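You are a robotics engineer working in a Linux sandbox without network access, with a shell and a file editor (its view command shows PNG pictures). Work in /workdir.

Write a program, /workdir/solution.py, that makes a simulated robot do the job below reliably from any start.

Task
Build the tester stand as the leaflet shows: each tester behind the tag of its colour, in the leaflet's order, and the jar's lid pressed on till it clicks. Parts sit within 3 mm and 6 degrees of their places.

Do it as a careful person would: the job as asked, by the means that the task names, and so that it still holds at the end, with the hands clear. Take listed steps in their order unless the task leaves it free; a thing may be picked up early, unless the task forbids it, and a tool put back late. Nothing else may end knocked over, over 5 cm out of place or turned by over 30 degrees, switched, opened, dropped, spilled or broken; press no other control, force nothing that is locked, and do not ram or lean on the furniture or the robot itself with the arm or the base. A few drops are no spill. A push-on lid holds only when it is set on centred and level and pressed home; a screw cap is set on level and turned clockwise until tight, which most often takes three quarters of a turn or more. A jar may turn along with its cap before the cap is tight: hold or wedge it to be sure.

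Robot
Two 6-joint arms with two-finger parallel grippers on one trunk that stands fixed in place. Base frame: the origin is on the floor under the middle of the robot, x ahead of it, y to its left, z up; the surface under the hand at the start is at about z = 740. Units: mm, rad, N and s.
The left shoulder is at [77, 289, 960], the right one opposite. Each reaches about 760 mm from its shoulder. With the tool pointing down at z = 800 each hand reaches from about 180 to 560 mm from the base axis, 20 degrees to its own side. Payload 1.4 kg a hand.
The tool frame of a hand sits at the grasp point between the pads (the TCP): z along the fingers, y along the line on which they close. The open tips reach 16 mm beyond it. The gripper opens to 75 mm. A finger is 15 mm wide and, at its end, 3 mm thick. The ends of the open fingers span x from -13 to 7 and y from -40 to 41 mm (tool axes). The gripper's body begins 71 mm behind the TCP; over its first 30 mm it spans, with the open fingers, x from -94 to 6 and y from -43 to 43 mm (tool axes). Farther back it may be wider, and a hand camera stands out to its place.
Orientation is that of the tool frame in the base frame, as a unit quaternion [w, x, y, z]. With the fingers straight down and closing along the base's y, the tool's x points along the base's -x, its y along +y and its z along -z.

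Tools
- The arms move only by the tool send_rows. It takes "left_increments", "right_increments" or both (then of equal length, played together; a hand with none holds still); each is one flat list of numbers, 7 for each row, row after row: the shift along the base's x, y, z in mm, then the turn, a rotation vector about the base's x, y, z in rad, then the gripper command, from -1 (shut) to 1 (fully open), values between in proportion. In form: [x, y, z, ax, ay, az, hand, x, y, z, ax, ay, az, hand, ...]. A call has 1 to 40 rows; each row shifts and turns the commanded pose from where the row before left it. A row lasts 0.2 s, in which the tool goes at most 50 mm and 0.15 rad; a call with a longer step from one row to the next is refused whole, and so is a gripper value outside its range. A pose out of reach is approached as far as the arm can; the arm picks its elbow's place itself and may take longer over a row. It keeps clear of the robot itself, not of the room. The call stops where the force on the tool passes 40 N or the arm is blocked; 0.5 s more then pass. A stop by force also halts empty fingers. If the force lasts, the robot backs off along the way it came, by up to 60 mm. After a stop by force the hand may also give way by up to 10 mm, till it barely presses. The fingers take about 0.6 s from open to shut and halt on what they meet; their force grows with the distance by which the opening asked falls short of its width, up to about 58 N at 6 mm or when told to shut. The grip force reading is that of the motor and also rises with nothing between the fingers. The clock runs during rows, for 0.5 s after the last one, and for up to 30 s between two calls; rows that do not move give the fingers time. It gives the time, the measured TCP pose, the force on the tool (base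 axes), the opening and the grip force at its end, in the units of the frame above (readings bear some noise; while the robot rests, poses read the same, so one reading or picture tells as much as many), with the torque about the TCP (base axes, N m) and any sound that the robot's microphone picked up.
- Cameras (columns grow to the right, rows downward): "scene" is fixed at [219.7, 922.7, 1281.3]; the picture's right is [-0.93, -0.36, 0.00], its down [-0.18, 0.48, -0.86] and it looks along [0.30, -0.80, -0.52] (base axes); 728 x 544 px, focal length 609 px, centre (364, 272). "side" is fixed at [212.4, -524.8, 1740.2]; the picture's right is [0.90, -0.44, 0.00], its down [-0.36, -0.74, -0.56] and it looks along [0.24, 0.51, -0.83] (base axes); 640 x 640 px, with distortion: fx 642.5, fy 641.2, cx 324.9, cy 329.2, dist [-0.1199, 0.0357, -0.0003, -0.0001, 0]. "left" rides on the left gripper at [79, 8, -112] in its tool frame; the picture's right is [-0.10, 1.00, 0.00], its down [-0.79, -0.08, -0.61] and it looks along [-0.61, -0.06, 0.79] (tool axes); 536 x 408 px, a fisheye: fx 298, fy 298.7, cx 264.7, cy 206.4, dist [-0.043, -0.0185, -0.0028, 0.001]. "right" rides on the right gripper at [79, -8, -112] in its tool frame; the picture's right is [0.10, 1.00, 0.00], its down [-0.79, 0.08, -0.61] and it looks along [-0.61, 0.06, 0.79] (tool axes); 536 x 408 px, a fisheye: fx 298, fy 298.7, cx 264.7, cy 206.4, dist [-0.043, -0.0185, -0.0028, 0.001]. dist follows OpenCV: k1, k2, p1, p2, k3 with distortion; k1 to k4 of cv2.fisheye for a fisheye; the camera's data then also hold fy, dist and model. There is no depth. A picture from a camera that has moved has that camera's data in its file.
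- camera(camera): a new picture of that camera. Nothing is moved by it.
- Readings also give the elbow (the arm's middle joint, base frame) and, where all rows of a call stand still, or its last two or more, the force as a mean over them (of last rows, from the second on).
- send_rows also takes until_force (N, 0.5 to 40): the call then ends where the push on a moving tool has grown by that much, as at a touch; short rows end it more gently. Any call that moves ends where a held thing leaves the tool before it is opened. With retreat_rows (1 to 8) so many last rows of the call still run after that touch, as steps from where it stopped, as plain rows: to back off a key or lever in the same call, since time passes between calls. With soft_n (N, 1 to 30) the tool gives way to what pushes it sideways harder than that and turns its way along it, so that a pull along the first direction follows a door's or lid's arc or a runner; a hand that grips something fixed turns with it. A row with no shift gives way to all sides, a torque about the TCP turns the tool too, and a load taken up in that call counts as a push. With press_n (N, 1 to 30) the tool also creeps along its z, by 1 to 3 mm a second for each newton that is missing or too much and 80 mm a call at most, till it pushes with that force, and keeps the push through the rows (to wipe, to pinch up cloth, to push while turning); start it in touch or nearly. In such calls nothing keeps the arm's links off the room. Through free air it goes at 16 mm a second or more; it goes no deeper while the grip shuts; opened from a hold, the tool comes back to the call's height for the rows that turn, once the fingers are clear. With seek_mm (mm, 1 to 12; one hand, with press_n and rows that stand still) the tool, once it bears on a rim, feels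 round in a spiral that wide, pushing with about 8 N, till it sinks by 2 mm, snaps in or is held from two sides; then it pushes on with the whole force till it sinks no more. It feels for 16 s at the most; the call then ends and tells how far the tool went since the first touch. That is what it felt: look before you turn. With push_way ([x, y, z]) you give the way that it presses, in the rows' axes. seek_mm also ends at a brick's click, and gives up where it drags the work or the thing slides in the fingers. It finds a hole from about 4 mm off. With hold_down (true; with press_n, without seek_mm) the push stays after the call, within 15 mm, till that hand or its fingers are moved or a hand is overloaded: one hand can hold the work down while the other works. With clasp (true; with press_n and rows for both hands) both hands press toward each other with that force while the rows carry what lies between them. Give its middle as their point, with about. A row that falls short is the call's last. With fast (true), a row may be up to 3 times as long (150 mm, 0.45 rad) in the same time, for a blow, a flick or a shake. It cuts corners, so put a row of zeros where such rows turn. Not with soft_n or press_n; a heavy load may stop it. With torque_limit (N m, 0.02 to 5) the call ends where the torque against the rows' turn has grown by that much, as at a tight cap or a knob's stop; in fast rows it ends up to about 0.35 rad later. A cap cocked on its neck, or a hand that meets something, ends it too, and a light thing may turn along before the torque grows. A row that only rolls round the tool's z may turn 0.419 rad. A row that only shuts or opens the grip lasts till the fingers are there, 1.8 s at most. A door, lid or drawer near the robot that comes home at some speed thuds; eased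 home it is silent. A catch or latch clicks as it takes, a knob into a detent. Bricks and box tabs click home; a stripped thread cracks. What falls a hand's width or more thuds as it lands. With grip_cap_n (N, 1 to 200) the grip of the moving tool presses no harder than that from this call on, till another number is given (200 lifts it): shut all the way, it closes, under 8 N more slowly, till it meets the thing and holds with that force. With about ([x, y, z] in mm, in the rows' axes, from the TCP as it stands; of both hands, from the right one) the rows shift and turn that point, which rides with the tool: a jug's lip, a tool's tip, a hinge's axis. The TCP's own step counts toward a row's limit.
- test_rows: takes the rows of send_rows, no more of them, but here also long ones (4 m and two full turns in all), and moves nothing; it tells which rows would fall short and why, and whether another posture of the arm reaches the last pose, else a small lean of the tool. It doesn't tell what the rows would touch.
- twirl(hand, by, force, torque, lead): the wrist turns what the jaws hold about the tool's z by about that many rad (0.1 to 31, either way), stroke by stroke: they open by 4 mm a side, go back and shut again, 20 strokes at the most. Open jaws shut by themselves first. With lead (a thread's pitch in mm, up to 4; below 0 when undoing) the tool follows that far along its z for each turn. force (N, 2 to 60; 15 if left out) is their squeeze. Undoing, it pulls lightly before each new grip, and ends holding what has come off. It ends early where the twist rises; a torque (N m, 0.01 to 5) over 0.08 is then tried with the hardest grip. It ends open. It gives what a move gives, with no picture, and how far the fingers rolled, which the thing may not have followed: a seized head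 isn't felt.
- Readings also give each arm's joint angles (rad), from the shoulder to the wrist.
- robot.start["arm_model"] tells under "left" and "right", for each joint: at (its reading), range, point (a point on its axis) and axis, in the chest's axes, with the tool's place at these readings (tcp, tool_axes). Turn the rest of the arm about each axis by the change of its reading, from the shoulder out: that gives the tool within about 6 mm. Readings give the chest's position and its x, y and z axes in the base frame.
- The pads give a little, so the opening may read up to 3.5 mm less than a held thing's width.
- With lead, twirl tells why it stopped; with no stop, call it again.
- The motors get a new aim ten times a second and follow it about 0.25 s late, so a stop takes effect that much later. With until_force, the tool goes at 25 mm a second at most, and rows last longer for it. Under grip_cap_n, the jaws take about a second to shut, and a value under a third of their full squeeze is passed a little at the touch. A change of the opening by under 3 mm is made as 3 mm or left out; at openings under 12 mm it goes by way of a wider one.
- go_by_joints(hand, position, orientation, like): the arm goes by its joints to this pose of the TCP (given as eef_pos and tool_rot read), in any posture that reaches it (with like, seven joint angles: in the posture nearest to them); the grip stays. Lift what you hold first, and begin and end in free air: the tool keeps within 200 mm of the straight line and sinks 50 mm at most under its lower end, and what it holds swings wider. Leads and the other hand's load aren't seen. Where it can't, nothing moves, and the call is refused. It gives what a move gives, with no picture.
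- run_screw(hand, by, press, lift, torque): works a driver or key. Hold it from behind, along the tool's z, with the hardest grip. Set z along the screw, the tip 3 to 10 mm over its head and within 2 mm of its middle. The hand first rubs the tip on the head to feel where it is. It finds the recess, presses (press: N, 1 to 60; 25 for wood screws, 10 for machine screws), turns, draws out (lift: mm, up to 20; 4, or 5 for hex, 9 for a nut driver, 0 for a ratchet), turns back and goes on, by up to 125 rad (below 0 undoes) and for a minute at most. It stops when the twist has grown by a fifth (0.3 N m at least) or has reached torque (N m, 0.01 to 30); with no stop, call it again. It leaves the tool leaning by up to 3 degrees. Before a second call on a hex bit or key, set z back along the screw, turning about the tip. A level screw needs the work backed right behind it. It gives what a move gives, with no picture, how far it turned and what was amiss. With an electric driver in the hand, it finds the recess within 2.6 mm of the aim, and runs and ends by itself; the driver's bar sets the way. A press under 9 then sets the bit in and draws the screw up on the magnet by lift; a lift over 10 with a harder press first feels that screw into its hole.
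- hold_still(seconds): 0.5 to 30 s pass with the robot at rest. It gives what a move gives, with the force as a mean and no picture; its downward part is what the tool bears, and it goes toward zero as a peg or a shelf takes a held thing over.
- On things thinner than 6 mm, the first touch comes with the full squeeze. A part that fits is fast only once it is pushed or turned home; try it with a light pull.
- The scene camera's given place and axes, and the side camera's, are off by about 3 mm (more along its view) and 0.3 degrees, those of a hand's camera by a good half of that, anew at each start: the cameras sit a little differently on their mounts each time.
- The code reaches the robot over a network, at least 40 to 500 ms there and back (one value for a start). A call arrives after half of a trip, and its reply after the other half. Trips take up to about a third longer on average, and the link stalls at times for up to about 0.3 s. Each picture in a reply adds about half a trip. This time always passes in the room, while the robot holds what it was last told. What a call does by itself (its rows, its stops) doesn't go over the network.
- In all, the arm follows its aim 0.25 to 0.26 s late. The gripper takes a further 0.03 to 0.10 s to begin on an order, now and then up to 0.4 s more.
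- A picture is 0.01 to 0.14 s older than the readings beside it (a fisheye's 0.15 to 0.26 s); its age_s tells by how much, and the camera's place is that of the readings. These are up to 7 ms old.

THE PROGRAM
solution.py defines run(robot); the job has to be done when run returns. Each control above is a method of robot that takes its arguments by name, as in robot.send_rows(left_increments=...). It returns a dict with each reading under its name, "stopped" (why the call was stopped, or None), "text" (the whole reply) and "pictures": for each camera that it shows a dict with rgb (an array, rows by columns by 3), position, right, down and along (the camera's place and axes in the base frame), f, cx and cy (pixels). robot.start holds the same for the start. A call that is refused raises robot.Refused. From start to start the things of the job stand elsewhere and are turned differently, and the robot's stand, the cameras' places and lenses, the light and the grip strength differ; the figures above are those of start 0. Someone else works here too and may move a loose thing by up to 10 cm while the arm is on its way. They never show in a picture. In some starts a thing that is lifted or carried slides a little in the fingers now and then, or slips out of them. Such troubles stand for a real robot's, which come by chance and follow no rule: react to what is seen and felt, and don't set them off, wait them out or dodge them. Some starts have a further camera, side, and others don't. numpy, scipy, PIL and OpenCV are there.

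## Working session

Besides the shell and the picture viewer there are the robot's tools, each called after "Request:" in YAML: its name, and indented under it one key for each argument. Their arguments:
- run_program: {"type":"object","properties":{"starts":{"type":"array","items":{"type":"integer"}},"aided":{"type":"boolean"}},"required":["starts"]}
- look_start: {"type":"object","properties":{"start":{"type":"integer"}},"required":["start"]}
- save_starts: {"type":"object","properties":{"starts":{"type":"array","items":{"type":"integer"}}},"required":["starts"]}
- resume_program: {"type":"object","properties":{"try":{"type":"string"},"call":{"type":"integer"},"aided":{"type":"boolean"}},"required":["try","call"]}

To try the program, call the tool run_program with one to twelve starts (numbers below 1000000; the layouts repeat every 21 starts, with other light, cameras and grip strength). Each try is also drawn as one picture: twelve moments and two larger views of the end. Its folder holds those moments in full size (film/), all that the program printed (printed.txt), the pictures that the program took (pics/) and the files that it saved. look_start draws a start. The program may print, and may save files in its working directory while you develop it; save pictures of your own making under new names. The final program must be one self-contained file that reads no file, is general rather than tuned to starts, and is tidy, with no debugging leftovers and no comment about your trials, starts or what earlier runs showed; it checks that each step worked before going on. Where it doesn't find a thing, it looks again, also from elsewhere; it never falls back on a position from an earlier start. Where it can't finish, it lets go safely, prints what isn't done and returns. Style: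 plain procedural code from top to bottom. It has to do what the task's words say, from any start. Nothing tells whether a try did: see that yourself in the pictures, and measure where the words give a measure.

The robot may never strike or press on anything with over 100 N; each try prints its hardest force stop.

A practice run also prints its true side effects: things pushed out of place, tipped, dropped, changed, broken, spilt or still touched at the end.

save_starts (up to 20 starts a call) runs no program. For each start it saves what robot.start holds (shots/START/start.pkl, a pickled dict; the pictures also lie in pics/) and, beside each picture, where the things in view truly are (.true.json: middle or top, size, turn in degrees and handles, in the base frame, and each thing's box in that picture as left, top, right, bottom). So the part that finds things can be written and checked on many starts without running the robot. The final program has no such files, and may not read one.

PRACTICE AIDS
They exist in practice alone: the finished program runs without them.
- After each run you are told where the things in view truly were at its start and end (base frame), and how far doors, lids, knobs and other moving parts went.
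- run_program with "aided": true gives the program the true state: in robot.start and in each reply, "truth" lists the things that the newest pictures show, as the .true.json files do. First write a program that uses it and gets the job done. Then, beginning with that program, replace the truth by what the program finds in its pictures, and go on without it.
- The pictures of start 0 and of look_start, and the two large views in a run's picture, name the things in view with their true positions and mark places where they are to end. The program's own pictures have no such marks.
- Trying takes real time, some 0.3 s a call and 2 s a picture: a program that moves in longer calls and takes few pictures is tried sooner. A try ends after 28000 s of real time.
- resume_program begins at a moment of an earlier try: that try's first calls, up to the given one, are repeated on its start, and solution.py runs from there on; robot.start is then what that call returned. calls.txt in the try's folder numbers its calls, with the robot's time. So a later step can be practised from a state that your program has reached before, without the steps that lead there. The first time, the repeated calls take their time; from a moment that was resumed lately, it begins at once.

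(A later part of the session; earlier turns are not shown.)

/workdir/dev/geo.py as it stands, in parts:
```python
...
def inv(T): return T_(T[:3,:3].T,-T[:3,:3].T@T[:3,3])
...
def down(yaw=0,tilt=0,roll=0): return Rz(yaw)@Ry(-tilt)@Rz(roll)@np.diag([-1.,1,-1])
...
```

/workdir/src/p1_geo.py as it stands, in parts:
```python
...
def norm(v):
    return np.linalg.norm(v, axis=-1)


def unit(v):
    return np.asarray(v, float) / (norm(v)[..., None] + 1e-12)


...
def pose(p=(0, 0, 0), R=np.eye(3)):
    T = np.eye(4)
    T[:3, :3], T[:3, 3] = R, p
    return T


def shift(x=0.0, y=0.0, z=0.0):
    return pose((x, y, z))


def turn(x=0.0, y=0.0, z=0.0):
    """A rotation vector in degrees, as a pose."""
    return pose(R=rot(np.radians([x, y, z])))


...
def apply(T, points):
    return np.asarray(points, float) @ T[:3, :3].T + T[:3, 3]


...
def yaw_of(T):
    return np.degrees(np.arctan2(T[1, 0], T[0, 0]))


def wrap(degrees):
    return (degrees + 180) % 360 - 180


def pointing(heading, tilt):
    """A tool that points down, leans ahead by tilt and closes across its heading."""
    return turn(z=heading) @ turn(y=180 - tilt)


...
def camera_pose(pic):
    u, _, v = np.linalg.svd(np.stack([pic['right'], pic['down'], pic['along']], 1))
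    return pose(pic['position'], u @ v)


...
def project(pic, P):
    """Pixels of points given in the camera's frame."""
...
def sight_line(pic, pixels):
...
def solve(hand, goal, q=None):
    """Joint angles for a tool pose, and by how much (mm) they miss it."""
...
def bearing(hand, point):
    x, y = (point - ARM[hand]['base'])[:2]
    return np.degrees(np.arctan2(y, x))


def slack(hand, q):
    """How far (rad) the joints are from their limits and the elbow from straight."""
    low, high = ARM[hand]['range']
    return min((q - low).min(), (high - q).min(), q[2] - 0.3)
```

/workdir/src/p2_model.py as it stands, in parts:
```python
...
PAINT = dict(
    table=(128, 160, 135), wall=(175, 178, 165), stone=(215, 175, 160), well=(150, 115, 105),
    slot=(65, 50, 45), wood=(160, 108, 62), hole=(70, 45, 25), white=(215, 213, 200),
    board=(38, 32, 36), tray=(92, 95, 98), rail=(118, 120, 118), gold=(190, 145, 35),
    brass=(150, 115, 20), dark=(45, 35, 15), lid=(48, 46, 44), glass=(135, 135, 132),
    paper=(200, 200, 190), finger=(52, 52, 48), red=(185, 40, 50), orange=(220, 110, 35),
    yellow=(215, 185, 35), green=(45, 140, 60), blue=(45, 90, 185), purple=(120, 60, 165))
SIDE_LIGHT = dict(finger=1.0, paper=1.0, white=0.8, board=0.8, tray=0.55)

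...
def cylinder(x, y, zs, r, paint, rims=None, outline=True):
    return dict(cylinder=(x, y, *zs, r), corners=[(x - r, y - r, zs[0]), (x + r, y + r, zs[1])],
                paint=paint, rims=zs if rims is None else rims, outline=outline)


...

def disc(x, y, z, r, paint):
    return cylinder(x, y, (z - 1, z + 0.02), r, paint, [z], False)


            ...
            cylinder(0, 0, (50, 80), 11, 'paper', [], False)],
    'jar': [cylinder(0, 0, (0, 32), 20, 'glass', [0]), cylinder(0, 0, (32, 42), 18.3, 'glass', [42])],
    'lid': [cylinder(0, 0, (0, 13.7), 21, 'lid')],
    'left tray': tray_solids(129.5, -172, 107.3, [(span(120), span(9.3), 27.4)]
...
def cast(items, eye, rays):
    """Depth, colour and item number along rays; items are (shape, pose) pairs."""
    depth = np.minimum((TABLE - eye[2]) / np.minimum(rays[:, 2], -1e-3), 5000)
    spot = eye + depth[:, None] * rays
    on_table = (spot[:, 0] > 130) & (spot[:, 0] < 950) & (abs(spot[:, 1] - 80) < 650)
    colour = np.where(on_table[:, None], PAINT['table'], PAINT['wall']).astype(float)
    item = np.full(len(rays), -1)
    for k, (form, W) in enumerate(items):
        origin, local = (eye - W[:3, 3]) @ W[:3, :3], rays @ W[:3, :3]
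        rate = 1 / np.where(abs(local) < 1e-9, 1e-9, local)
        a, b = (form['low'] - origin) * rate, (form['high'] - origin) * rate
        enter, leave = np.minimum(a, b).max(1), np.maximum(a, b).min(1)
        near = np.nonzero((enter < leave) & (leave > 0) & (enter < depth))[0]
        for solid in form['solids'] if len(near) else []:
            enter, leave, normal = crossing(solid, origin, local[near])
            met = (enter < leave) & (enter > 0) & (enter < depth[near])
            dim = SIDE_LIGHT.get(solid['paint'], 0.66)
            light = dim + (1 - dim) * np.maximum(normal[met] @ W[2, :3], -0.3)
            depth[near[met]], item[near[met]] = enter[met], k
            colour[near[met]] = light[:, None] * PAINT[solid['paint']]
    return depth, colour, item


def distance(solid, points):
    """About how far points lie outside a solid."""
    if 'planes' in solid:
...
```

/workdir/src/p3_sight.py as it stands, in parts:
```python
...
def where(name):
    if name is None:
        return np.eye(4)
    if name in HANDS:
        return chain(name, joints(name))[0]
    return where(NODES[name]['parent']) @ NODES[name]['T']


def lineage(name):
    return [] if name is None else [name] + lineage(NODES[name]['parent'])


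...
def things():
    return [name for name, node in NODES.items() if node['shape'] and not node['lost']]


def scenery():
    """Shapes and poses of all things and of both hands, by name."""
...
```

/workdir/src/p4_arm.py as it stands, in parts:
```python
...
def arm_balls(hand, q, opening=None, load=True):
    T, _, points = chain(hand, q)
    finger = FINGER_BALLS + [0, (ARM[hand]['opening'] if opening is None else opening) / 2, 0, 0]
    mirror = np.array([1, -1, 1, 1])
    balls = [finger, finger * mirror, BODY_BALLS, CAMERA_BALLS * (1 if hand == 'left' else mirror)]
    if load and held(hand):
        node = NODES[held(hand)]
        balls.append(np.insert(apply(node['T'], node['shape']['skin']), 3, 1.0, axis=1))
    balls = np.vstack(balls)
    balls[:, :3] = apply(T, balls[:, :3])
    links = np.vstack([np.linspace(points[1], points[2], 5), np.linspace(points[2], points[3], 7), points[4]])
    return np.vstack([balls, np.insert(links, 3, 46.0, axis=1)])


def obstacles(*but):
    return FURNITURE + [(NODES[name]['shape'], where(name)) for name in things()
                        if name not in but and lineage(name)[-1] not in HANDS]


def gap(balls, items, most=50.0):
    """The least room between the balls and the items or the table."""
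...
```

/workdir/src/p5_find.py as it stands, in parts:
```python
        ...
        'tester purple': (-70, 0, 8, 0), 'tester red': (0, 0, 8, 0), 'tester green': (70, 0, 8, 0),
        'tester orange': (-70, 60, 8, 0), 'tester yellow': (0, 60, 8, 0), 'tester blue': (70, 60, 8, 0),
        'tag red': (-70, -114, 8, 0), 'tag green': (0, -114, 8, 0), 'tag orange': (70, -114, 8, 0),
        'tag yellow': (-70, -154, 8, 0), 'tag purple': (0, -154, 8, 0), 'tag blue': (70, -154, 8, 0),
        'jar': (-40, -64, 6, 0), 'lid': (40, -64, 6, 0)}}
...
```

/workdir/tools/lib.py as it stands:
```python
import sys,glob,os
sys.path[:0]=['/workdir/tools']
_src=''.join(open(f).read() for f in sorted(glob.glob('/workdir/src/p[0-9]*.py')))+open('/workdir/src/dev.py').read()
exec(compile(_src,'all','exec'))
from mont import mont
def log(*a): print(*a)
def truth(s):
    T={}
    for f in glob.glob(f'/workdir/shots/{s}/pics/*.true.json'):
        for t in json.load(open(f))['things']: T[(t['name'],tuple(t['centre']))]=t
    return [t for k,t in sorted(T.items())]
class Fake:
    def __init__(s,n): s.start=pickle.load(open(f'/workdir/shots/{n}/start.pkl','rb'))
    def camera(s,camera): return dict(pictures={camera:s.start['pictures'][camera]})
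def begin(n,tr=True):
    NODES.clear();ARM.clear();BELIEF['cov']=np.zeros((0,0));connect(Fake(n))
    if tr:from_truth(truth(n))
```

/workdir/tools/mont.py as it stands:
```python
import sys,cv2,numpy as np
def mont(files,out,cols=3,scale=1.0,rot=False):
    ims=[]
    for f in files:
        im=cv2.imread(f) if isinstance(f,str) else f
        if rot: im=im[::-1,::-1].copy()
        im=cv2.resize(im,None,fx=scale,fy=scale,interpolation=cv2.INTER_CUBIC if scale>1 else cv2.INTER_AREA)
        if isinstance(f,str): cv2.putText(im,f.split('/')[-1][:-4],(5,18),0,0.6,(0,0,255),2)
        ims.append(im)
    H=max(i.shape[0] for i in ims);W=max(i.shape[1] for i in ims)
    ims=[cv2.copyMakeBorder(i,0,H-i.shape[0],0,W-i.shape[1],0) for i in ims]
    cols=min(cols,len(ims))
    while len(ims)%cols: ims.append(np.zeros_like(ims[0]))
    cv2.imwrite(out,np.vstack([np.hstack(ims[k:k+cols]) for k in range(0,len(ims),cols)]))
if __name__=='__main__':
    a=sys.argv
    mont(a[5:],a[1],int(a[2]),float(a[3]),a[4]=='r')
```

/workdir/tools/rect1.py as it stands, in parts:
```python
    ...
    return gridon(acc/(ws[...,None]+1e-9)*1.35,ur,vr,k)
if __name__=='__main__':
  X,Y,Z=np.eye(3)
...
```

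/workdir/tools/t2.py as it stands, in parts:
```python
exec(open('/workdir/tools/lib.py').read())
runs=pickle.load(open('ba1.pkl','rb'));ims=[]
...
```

View /workdir/viz/a.png

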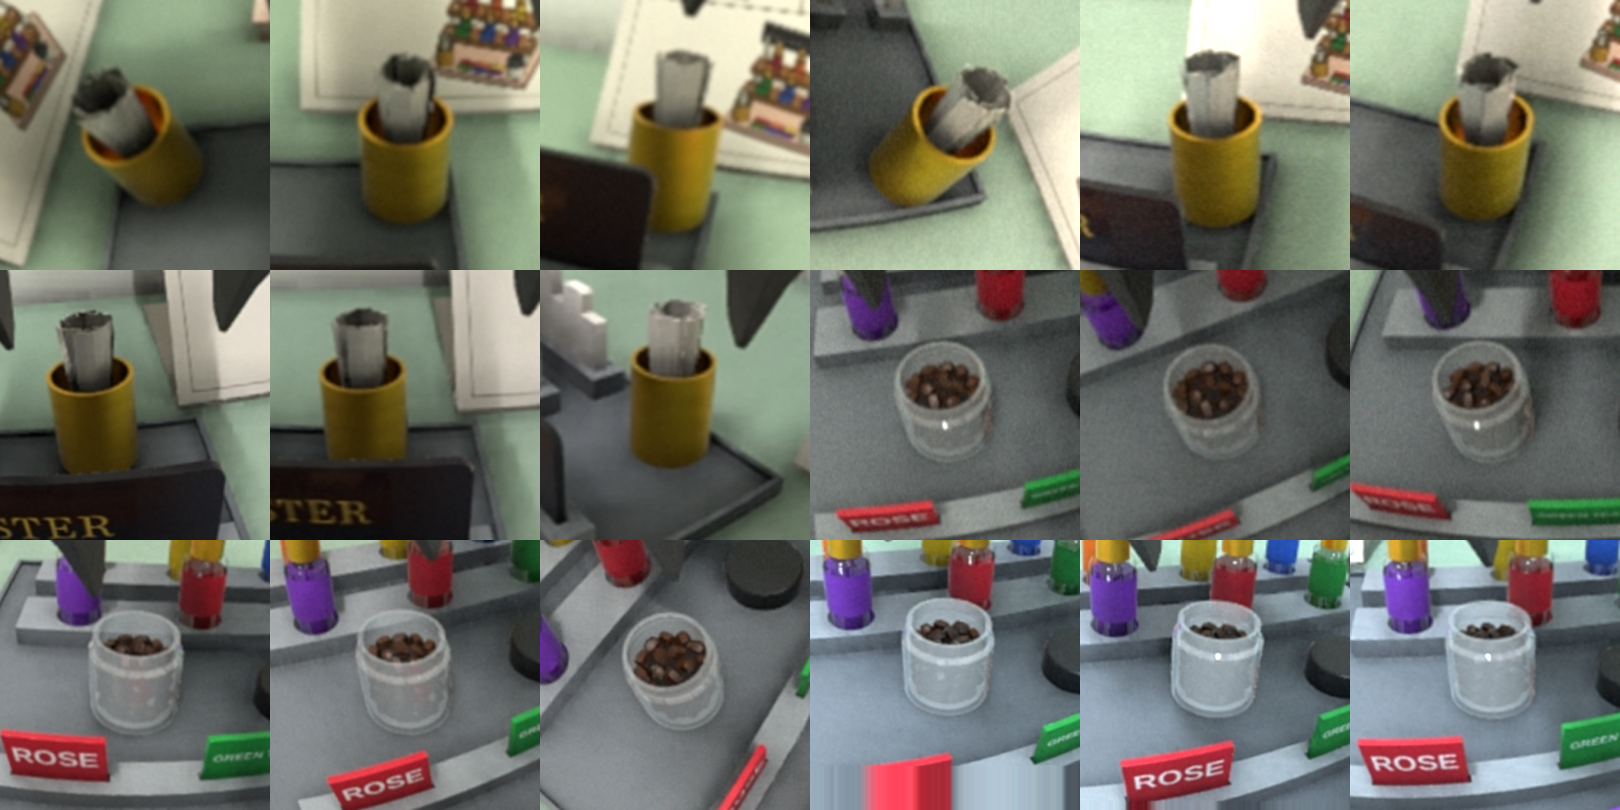

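```bash
cd /workdir && python - <<'E'
s=open('src/p2_model.py').read()
s=s.replace('''def disc(x, y, z, r, paint):
    return cylinder(x, y, (z - 1, z + 0.02), r, paint, [z], False)
''','''def disc(x, y, z, r, paint, floor=None):
    """The mouth of a round hole; floor is the depth and the paint of its bottom."""
    return dict(cylinder(x, y, (z - 1, z + 0.02), r, paint, [z], False), floor=floor)
''')
s=s.replace('''            colour[near[met]] = light[:, None] * PAINT[solid['paint']]
''','''            colour[near[met]] = light[:, None] * PAINT[solid['paint']]
            if solid.get('floor'):
                (x, y, _, top, r), (deep, paint), down = solid['cylinder'], solid['floor'], local[near[met]]
                spot = origin + down * (top - deep - origin[2]) / down[:, 2:]
                colour[near[met][norm(spot[:, :2] - (x, y)) < r]] = PAINT[paint]
''')
s=s.replace("glass=(135, 135, 132),","glass=(150, 152, 150), beans=(65, 45, 38),")
s=s.replace("SIDE_LIGHT = dict(finger=1.0,","SIDE_LIGHT = dict(glass=0.92, brass=0.75, finger=1.0,")
s=s.replace("brass=(150, 115, 20), dark=(45, 35, 15)","brass=(165, 125, 25), dark=(70, 45, 15)")
s=s.replace('''    'jar': [cylinder(0, 0, (0, 32), 20, 'glass', [0]), cylinder(0, 0, (32, 42), 18.3, 'glass', [42])],
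''','''    'jar': [cylinder(0, 0, (0, 32), 20, 'glass', [0]), cylinder(0, 0, (32, 42), 18.3, 'glass', [42]),
            disc(0, 0, 42, 16.3, 'glass', (12, 'beans'))],
''')
open('src/p2_model.py','w').write(s)
s=open('src/p4_arm.py').read()
s=s.replace("np.linspace(points[1], points[2], 5),","np.linspace(points[1], points[2], 6)[2:],")
open('src/p4_arm.py','w').write(s)
E
cat > src/p6_plan.py <<'E'


# ------------------------------------------------------- places and grasps

SLOT_FLOOR, WELL_FLOOR, TAG_FLOOR, TESTER_FLOOR = 8.0, 10.0, 8.0, 6.0


def build_order():
    """The leaflet's steps: name, hand, and the place on the plinth."""
    lower, upper = shift(0, -7, SLOT_FLOOR + 42), shift(0, 43, SLOT_FLOOR + 76)
    jobs = [('side 1', 'left', shift(95, 28, SLOT_FLOOR)), ('side 2', 'left', shift(-95, 28, SLOT_FLOOR)),
            ('step 1', 'left', lower), ('step 2', 'left', upper),
            ('board', 'left', shift(0, 78, SLOT_FLOOR + 137))]
    for kind, y, z in (('tag', -16, TAG_FLOOR), ('tester', 7, TESTER_FLOOR)):
        jobs += [(f'{kind} {colour}', 'right', (upper, lower)[k // 3] @ shift(58 * (k % 3 - 1), y, z))
                 for k, colour in enumerate(COLOURS)]
    return jobs + [('cup', 'left', shift(-84, -65, WELL_FLOOR)), ('jar', 'right', shift(84, -65, WELL_FLOOR)),
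                   ('lid', 'right', shift(84, -65, WELL_FLOOR + 32))]


PLACES = {name: place for name, _, place in build_order()}
WIDTH = dict(side=20, step=48, board=4, tag=36, tester=18, cup=40, jar=40, lid=42)
ROUND = ('tester', 'cup', 'jar', 'lid')


def kind_of(name):
    return name.split()[0]


def grasps(kind):
    """Tool poses in a part's frame, each with a cost."""
    if kind == 'side':
        return [(shift(0, 50, z) @ pointing(heading, tilt), abs(z - 108) / 10 + abs(tilt - 30) / 10)
                for heading in (0, 180) for z in (108, 122, 136) for tilt in range(20, 71, 10)]
    if kind == 'step':
        return [(turn(z=heading) @ shift(x, 0, 19) @ pointing(0, tilt), abs(x) / 10 + abs(tilt - 15) / 10)
                for heading in (0, 180) for x in (-20, 0) for tilt in (-10, 0, 15, 25, 35)]
    if kind == 'board':
        return [(turn(z=heading) @ shift(x, 0, 52) @ pointing(0, tilt), abs(x) / 15 + abs(tilt - 15) / 10)
                for heading in (0, 180) for x in (-50, -25, 0, 25, 50) for tilt in (-15, 0, 15, 30)]
    if kind == 'tag':
        return [(shift(z=28) @ turn(x=0) @ pointing(heading, tilt), abs(tilt - 20) / 10)
                for heading in (90, -90) for tilt in (0, 10, 20, 30, 40, 50)]
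    height, best = dict(tester=(64, 25), cup=(38, 20), jar=(32, 15), lid=(18.5, 0))[kind]
    return [(shift(z=height) @ pointing(0, tilt), abs(tilt - best) / 10) for tilt in range(0, 51, 10)]


def backed_off(T, mm):
    """A tool pose drawn back, half along the fingers and half upward."""
    return pose(mm * unit(UP - T[:3, 2])) @ T


def merit(hand, T, opening, items):
    """How comfortably the hand reaches a pose: below zero, it does not."""
    heading = np.degrees(np.arctan2(-T[0, 1], T[1, 1]))
    off = abs(wrap(heading - bearing(hand, T[:3, 3])))
    if off > 125:
        return -100.0
    q, miss = solve(hand, T)
    if miss > 0.5:
        return -20 - miss
    back, miss = solve(hand, backed_off(T, 30), q)
    lifted, short = solve(hand, shift(z=25) @ T, q)
    free = min(slack(hand, posture) for posture in (q, back, lifted)) - (miss + short) / 50
    balls = np.vstack([arm_balls(hand, posture, opening, False) for posture in (q, back)])
    tips = norm(balls[:, :3] - T[:3, 3]) < 32
    room = min(gap(balls[~tips], items, 14) - 3, 3 * gap(balls[tips], items, 4))
    return min(room, 60 * free, 10) + min(room, 60 * free, 0) - off / 100


def best_turn(hand, name, W, grasp):
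    """The best pose to hold a part at W with a grasp; a round one may be turned for it."""
    kind, items = kind_of(name), obstacles(name)
    ahead = bearing(hand, W[:3, 3]) - yaw_of(W)
    turns = ahead + np.arange(-90, 91, 15) if kind in ROUND else [0]
    options = [W @ turn(z=a) @ grasp for a in turns]
    return max(((merit(hand, T, WIDTH[kind] + 9, items), T) for T in options), key=lambda option: option[0])


def choose_grasp(hand, name):
    """The tool pose to pick a part with, so that it can also be put in its place."""
    options = []
    for grasp, cost in grasps(kind_of(name)):
        at_pick, T = best_turn(hand, name, where(name), grasp)
        at_place = best_turn(hand, name, where('plinth') @ PLACES[name], grasp)[0] if at_pick > -10 else -50
        options.append((min(at_pick, at_place) - cost, at_pick, at_place, T))
    return max(options, key=lambda option: option[0])
E
cat > tools/t3.py <<'E'
exec(open('/workdir/tools/lib.py').read())
def feas(n,P,verbose=False):
    begin(n);NODES['plinth']['T']=P;out=[]
    for name,hand,place in build_order():
        if name in('tag orange','tag blue','tester orange','tester blue') and not verbose:r=None
        else:r=choose_grasp(hand,name)
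        if r:
            out.append(min(r[1],r[2]))
            if verbose:print(name,np.array(r[:3]),'tilt %.0f'%np.degrees(np.arccos(-r[3][2,2])),(inv(where(name))@r[3])[:3,3])
        put(name,'plinth',place,np.eye(6))
    return np.array(out)
if __name__=='__main__':
  t=time.time()
  for n,P in((1,shift(320,90,740)@turn(z=-45)),(2,shift(330,110,740)@turn(z=-45)),(13,shift(330,0,740)@turn(z=-45))):
    print(n);feas(n,P,True)
  print(time.time()-t)
E
python tools/t3.py
```

```text
1
side 1 [8.8 9.8 9.9] tilt 40 [  0.  50. 108.]
side 2 [7.7 9.8 9.7] tilt 50 [ -0.  50. 108.]
step 1 [-6.  -4.5 10. ] tilt 0 [ 0.  0. 19.]
step 2 [-0.8 -0.8  9.9] tilt 15 [ 0.  0. 19.]
board [3.3 4.8 9.1] tilt 0 [ 0.  0. 52.]
tag red [7.8 9.8 9.8] tilt 40 [ 0.  0. 28.]
tag orange [7.9 9.9 9.9] tilt 40 [ 0.  0. 28.]
tag yellow [ 7.7  9.7 10. ] tilt 40 [ 0.  0. 28.]
tag green [9.8 9.8 9.8] tilt 20 [ 0.  0. 28.]
tag blue [9.9 9.9 9.9] tilt 20 [ 0.  0. 28.]
tag purple [ 9.8  9.8 10. ] tilt 20 [ 0.  0. 28.]
tester red [ 7.3 10.   9.8] tilt 50 [ 0.  0. 64.]
tester orange [ 7.5 10.  10. ] tilt 50 [ 0.  0. 64.]
tester yellow [ 7.5 10.  10. ] tilt 50 [ 0.  0. 64.]
tester green [ 9.5 10.  10. ] tilt 30 [ 0.  0. 64.]
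tester blue [ 9.5 10.  10. ] tilt 30 [ 0.  0. 64.]
tester purple [ 9.5 10.  10. ] tilt 30 [ 0.  0. 64.]
cup [-10.7  10.   -9.7] tilt 30 [ 0.  0. 38.]
jar [ 7.5 10.  10. ] tilt 40 [ 0.  0. 32.]
lid [ 6. 10. 10.] tilt 40 [ 0.   0.  18.5]
2
side 1 [8.8 9.8 9.8] tilt 40 [  0.  50. 108.]
side 2 [7.7 9.8 9.7] tilt 50 [  0.  50. 108.]
step 1 [-6.1 -4.6  9.9] tilt 0 [ 0.  0. 19.]
step 2 [-0.9 -0.9  9.8] tilt 15 [ 0.  0. 19.]
board [-41.5   7.  -38.5] tilt 15 [ 0.  0. 52.]
tag red [7.7 9.7 9.8] tilt 40 [ 0.  0. 28.]
tag orange [7.8 9.8 9.9] tilt 40 [ 0.  0. 28.]
tag yellow [ 7.7  9.7 10. ] tilt 40 [ 0.  0. 28.]
tag green [9.8 9.8 9.8] tilt 20 [ 0.  0. 28.]
tag blue [9.8 9.8 9.9] tilt 20 [ 0.  0. 28.]
tag purple [9.7 9.7 9.9] tilt 20 [ 0.  0. 28.]
tester red [ 7.3 10.   9.8] tilt 50 [ 0.  0. 64.]
tester orange [ 7.5 10.  10. ] tilt 50 [ 0.  0. 64.]
tester yellow [ 7.5 10.  10. ] tilt 50 [ 0.  0. 64.]
tester green [ 9.5 10.  10. ] tilt 30 [ 0.  0. 64.]
tester blue [ 9.5 10.  10. ] tilt 30 [ 0.  0. 64.]
tester purple [ 9.5 10.  10. ] tilt 30 [ 0.  0. 64.]
cup [-10.8  10.   -9.8] tilt 30 [ 0.  0. 38.]
jar [ 7.5 10.  10. ] tilt 40 [ 0.  0. 32.]
lid [ 6. 10. 10.] tilt 40 [ 0.   0.  18.5]
13
side 1 [8.8 9.8 9.9] tilt 40 [  0.  50. 108.]
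side 2 [7.8 9.8 9.9] tilt 50 [  0.  50. 108.]
step 1 [-1.6 -0.1 10. ] tilt 0 [ 0.  0. 19.]
step 2 [-0.8 -0.8 10. ] tilt 15 [ 0.  0. 19.]
board [-50.  -43.1 -50. ] tilt 15 [ 0.  0. 52.]
tag red [7.9 9.9 9.9] tilt 40 [ 0.  0. 28.]
tag orange [ 7.9  9.9 10. ] tilt 40 [ 0.  0. 28.]
tag yellow [ 7.9  9.9 10. ] tilt 40 [ 0.  0. 28.]
tag green [ 9.9 10.   9.9] tilt 20 [ 0.  0. 28.]
tag blue [ 9.9  9.9 10. ] tilt 20 [ 0.  0. 28.]
tag purple [ 9.9 10.   9.9] tilt 20 [ 0.  0. 28.]
tester red [ 7.5 10.  10. ] tilt 50 [ 0.  0. 64.]
tester orange [ 7.5 10.  10. ] tilt 50 [ 0.  0. 64.]
tester yellow [ 7.5 10.  10. ] tilt 50 [ 0.  0. 64.]
tester green [ 9.5 10.  10. ] tilt 30 [ 0.  0. 64.]
tester blue [ 9.5 10.  10. ] tilt 30 [ 0.  0. 64.]
tester purple [ 9.5 10.  10. ] tilt 30 [ 0.  0. 64.]
cup [-10.5  10.   -9.5] tilt 30 [ 0.  0. 38.]
jar [ 8.2 10.   9.7] tilt 30 [ 0.  0. 32.]
lid [ 6. 10. 10.] tilt 40 [ 0.   0.  18.5]
11.661861658096313
```

```bash
cd /workdir && cat >> tools/lib.py <<'E'
def draw(eye,at,f=500,size=(420,340),balls=None):
    eye,at=np.array(eye,float),np.array(at,float);z=unit(at-eye);x=unit(np.cross(z,UP));C=pose(eye,np.c_[x,np.cross(z,x),z])
    pic=dict(f=f,cx=size[0]/2,cy=size[1]/2);uv=np.stack(np.meshgrid(np.arange(size[0]),np.arange(size[1])),-1).reshape(-1,2)
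    im=cast(list(scenery().values()),eye,sight_line(pic,uv)@C[:3,:3].T)[1].reshape(size[1],size[0],3)[...,::-1].astype(np.uint8).copy()
    for b in ([] if balls is None else balls):
        P=apply(inv(C),b[:3]);cv2.circle(im,tuple(project(pic,P).astype(int)),int(b[3]*f/norm(P)),(0,0,255))
    return im
def worst(balls,skip=()):
    o=[(gap(balls,[(NODES[n]['shape'],where(n))]),n) for n in things() if n not in skip and lineage(n)[-1] not in HANDS]+[(gap(balls,[f]),'furn%d'%k) for k,f in enumerate(FURNITURE)]
    return [(round(float(a),1),n) for a,n in sorted(o)[:3]]
def pose_arm(h,T,op=None):
    ARM[h]['read']=solve(h,T)[0]-NODES[h]['T']
    if op is not None:ARM[h]['opening']=op
E
cat > tools/t4.py <<'E'
exec(open('/workdir/tools/lib.py').read())
begin(2);NODES['plinth']['T']=shift(330,110,740)@turn(z=-45)
for name,hand,place in build_order():
    if name in('step 1','step 2'):
        T=choose_grasp(hand,name)[3];q=solve(hand,T)[0];b=arm_balls(hand,q,57,False);tips=norm(b[:,:3]-T[:3,3])<32
        print(name,q*57.3,worst(b[tips],[name]),worst(b[~tips],[name]))
    if name=='board':
        for g,c in grasps('board'):
            a,T=best_turn(hand,name,where(name),g);b,T2=best_turn(hand,name,where('plinth')@place,g)
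            if a>-30:print(g[0,3],g[0,2].round(2),g[1,1].round(),round(a),round(b),solve(hand,T)[0]*57.3,solve(hand,T2)[0]*57.3)
    if name=='cup':
        for hd in range(-90,181,30):
          for tilt in(20,40):
            T=where('plinth')@place@shift(z=38)@pointing(hd,tilt);q,m=solve(hand,T);print(hd,tilt,round(m),round(slack(hand,q),2),worst(arm_balls(hand,q,49,False),[name,'plinth']))
    put(name,'plinth',place,np.eye(6))
E
python tools/t4.py
```

```text
step 1 [ -21.7   42.1   98.3   39.6   90.  -104.7] [(5.2, 'left tray'), (14.2, 'board'), (14.2, 'cup')] [(1.3, 'left tray'), (10.1, 'board'), (10.1, 'cup')]
step 2 [ -24.5   60.8   61.    62.8   75.7 -108.1] [(8.4, 'left tray'), (14.4, 'board'), (14.4, 'cup')] [(3.2, 'left tray'), (9.2, 'board'), (9.2, 'cup')]
-25.0 -0.26 1.0 -2 -150 [-16.2  75.7  28.4  73.4 104.8 -99.5] [ 25.7  35.9  71.4  86.9  94.9 -18.6]
0.0 -0.26 1.0 7 -39 [-13.5  73.8  32.2  72.2 104.9 -96.7] [ 26.8  42.5  60.4  88.   94.6 -17.6]
0.0 0.0 1.0 -27 9 [ -17.9   73.3   29.7   76.5   90.  -101. ] [ 25.   27.3  80.3  72.4  90.  -20. ]
25.0 -0.26 1.0 8 -80 [-10.8  73.   33.9  72.1 105.  -93.9] [ 27.8  51.2  44.3  88.   94.4 -16.6]
50.0 -0.26 1.0 8 -153 [ -8.1  72.9  34.1  72.7 105.  -91.1] [ 28.7  63.6  16.7  88.   94.2 -15.9]
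50.0 -0.26 -1.0 -21 -100 [-17.3  78.4  18.   80.9 104.8  79.4] [ 24.3  32.   72.2  88.   96.1 118. ]
50.0 -0.5 -1.0 6 -100 [-12.5  71.7  32.7  72.4 119.9  83.7] [ 30.9  54.   33.7  88.  111.4 118. ]
25.0 -0.26 -1.0 -30 -100 [-19.9  86.8   2.   88.  104.6  76.7] [ 22.5  26.1  80.9  87.2  95.5 118. ]
25.0 -0.5 -1.0 4 -100 [-15.2  72.4  31.4  71.5 119.7  80.6] [ 28.6  44.6  52.9  88.  108.3 118. ]
0.0 -0.5 -1.0 -20 -100 [-17.9  74.1  28.   71.7 119.4  77.6] [ 26.5  37.   66.7  88.  106.4 118. ]
-50.0 -0.5 -1.0 -29 -100 [-23.   72.6  31.5  66.7 118.7  71.6] [ 22.4  24.7  86.   88.  104.7 118. ]
-90 20 0 0.46 [(-9.9, 'tester red'), (1.3, 'side 2'), (6.8, 'board')]
-90 40 0 0.15 [(-5.8, 'step 2'), (-4.4, 'tester red'), (-2.8, 'tester green')]
-60 20 0 0.52 [(2.5, 'tag green'), (5.9, 'step 1'), (9.7, 'tester green')]
-60 40 0 0.4 [(-7.9, 'tag green'), (-5.6, 'tester green'), (-2.6, 'step 1')]
-30 20 0 0.46 [(-3.5, 'tag green'), (-0.0, 'step 1'), (9.4, 'tester green')]
-30 40 0 0.17 [(-3.6, 'step 1'), (-2.6, 'tag green'), (10.3, 'side 2')]
0 20 0 0.44 [(-8.3, 'furn0'), (-1.2, 'tag green'), (-0.1, 'step 1')]
0 40 0 0.09 [(-22.9, 'furn0'), (-3.1, 'step 1'), (2.3, 'side 2')]
30 20 0 0.47 [(-43.6, 'furn0'), (-6.3, 'tester green'), (-3.9, 'tag green')]
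30 40 0 0.2 [(-63.5, 'furn0'), (1.7, 'step 1'), (3.2, 'side 2')]
60 20 0 0.53 [(-47.7, 'furn0'), (1.9, 'step 1'), (5.9, 'side 2')]
60 40 0 0.44 [(-67.7, 'furn0'), (7.4, 'side 2'), (7.8, 'step 1')]
90 20 0 0.38 [(-19.6, 'furn0'), (-2.0, 'tester green'), (7.4, 'tag green')]
90 40 0 0.07 [(-34.2, 'furn0'), (19.8, 'step 1'), (21.4, 'side 2')]
120 20 31 0.0 [(-5.3, 'tester green'), (0.3, 'tag green'), (4.1, 'step 1')]
120 40 84 0.0 [(-17.2, 'furn0'), (13.4, 'tester green'), (15.8, 'step 1')]
150 20 126 0.0 [(2.6, 'tag green'), (5.2, 'tester green'), (7.3, 'step 1')]
150 40 155 0.0 [(-6.6, 'tester green'), (6.4, 'tag green'), (13.7, 'step 1')]
180 20 201 0.0 [(3.4, 'furn0'), (6.4, 'tester orange'), (11.5, 'tag orange')]
180 40 207 0.0 [(-11.6, 'tag orange'), (0.4, 'tester blue'), (1.7, 'tester orange')]
```

```bash
cd /workdir && python - <<'E'
s=open('src/p6_plan.py').read()
s=s.replace('''        return [(turn(z=heading) @ shift(x, 0, 52) @ pointing(0, tilt), abs(x) / 15 + abs(tilt - 15) / 10)
                for heading in (0, 180) for x in (-50, -25, 0, 25, 50) for tilt in (-15, 0, 15, 30)]
''','''        return [(turn(z=heading) @ shift(x, 0, 50) @ pointing(0, tilt), abs(x) / 15 + abs(tilt - 10) / 10)
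                for heading in (0, 180) for x in (-20, 0, 20, 40) for tilt in (-7, 0, 10, 20)]
''')
s=s.replace("shift(z=28) @ turn(x=0) @","shift(z=28) @")
s=s.replace("cup=(38, 20)","cup=(52, 20)")
s=s.replace("tips = norm(balls[:, :3] - T[:3, 3]) < 32","tips = (balls[:, :3] - T[:3, 3]) @ T[:3, 2] > -5")
s=s.replace('''    for grasp, cost in grasps(kind_of(name)):
        at_pick, T = best_turn(hand, name, where(name), grasp)
''','''    leans = (0, 2, 4) if name == 'board' else (0,)
    for (grasp, cost), lean in itertools.product(grasps(kind_of(name)), leans):
        leaning = shift(z=10) @ turn(x=lean) @ shift(z=-10)
        at_pick, T = best_turn(hand, name, where(name) @ leaning, grasp)
        cost += lean
''')
open('src/p6_plan.py','w').write(s)
E
cat > tools/t5.py <<'E'
exec(open('/workdir/tools/lib.py').read())
for n,px in((0,(592,403)),):
    begin(n);pic=ROBOT['link'].start['pictures']['scene'];C=camera_pose(pic)
    for p,z in(((592,403),919),((620,141),919),((587,461),860),((630,500),740)):
        d=C[:3,:3]@sight_line(pic,np.array(p,float));print(C[:3,3]+d*(z-C[2,3])/d[2])
    p2=ROBOT['link'].start['pictures']['side'];C=camera_pose(p2);d=C[:3,:3]@sight_line(p2,np.array((90,226.)));print(C[:3,3]+d*(919-C[2,3])/d[2])
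ims=[]
for n in range(21):
    begin(n);pic=ROBOT['link'].start['pictures']['scene'];im=pic['rgb'][...,::-1].copy();C=camera_pose(pic)
    P=project(pic,apply(inv(C),[(742,330,739),(730,-93,736),(877,-97,1001),(887,323,1004)]))
    cv2.polylines(im,[P.astype(int)],True,(0,0,255),2);ims.append(im[:,:460])
mont(ims,'viz/a.png',7,0.5)
E
python tools/t5.py
```

```text
[175.5 495.6 919. ]
[ 166.4 -217.1  919. ]
[168.3 504.  860. ]
[107.8 423.6 740. ]
[177.7 356.9 919. ]
```

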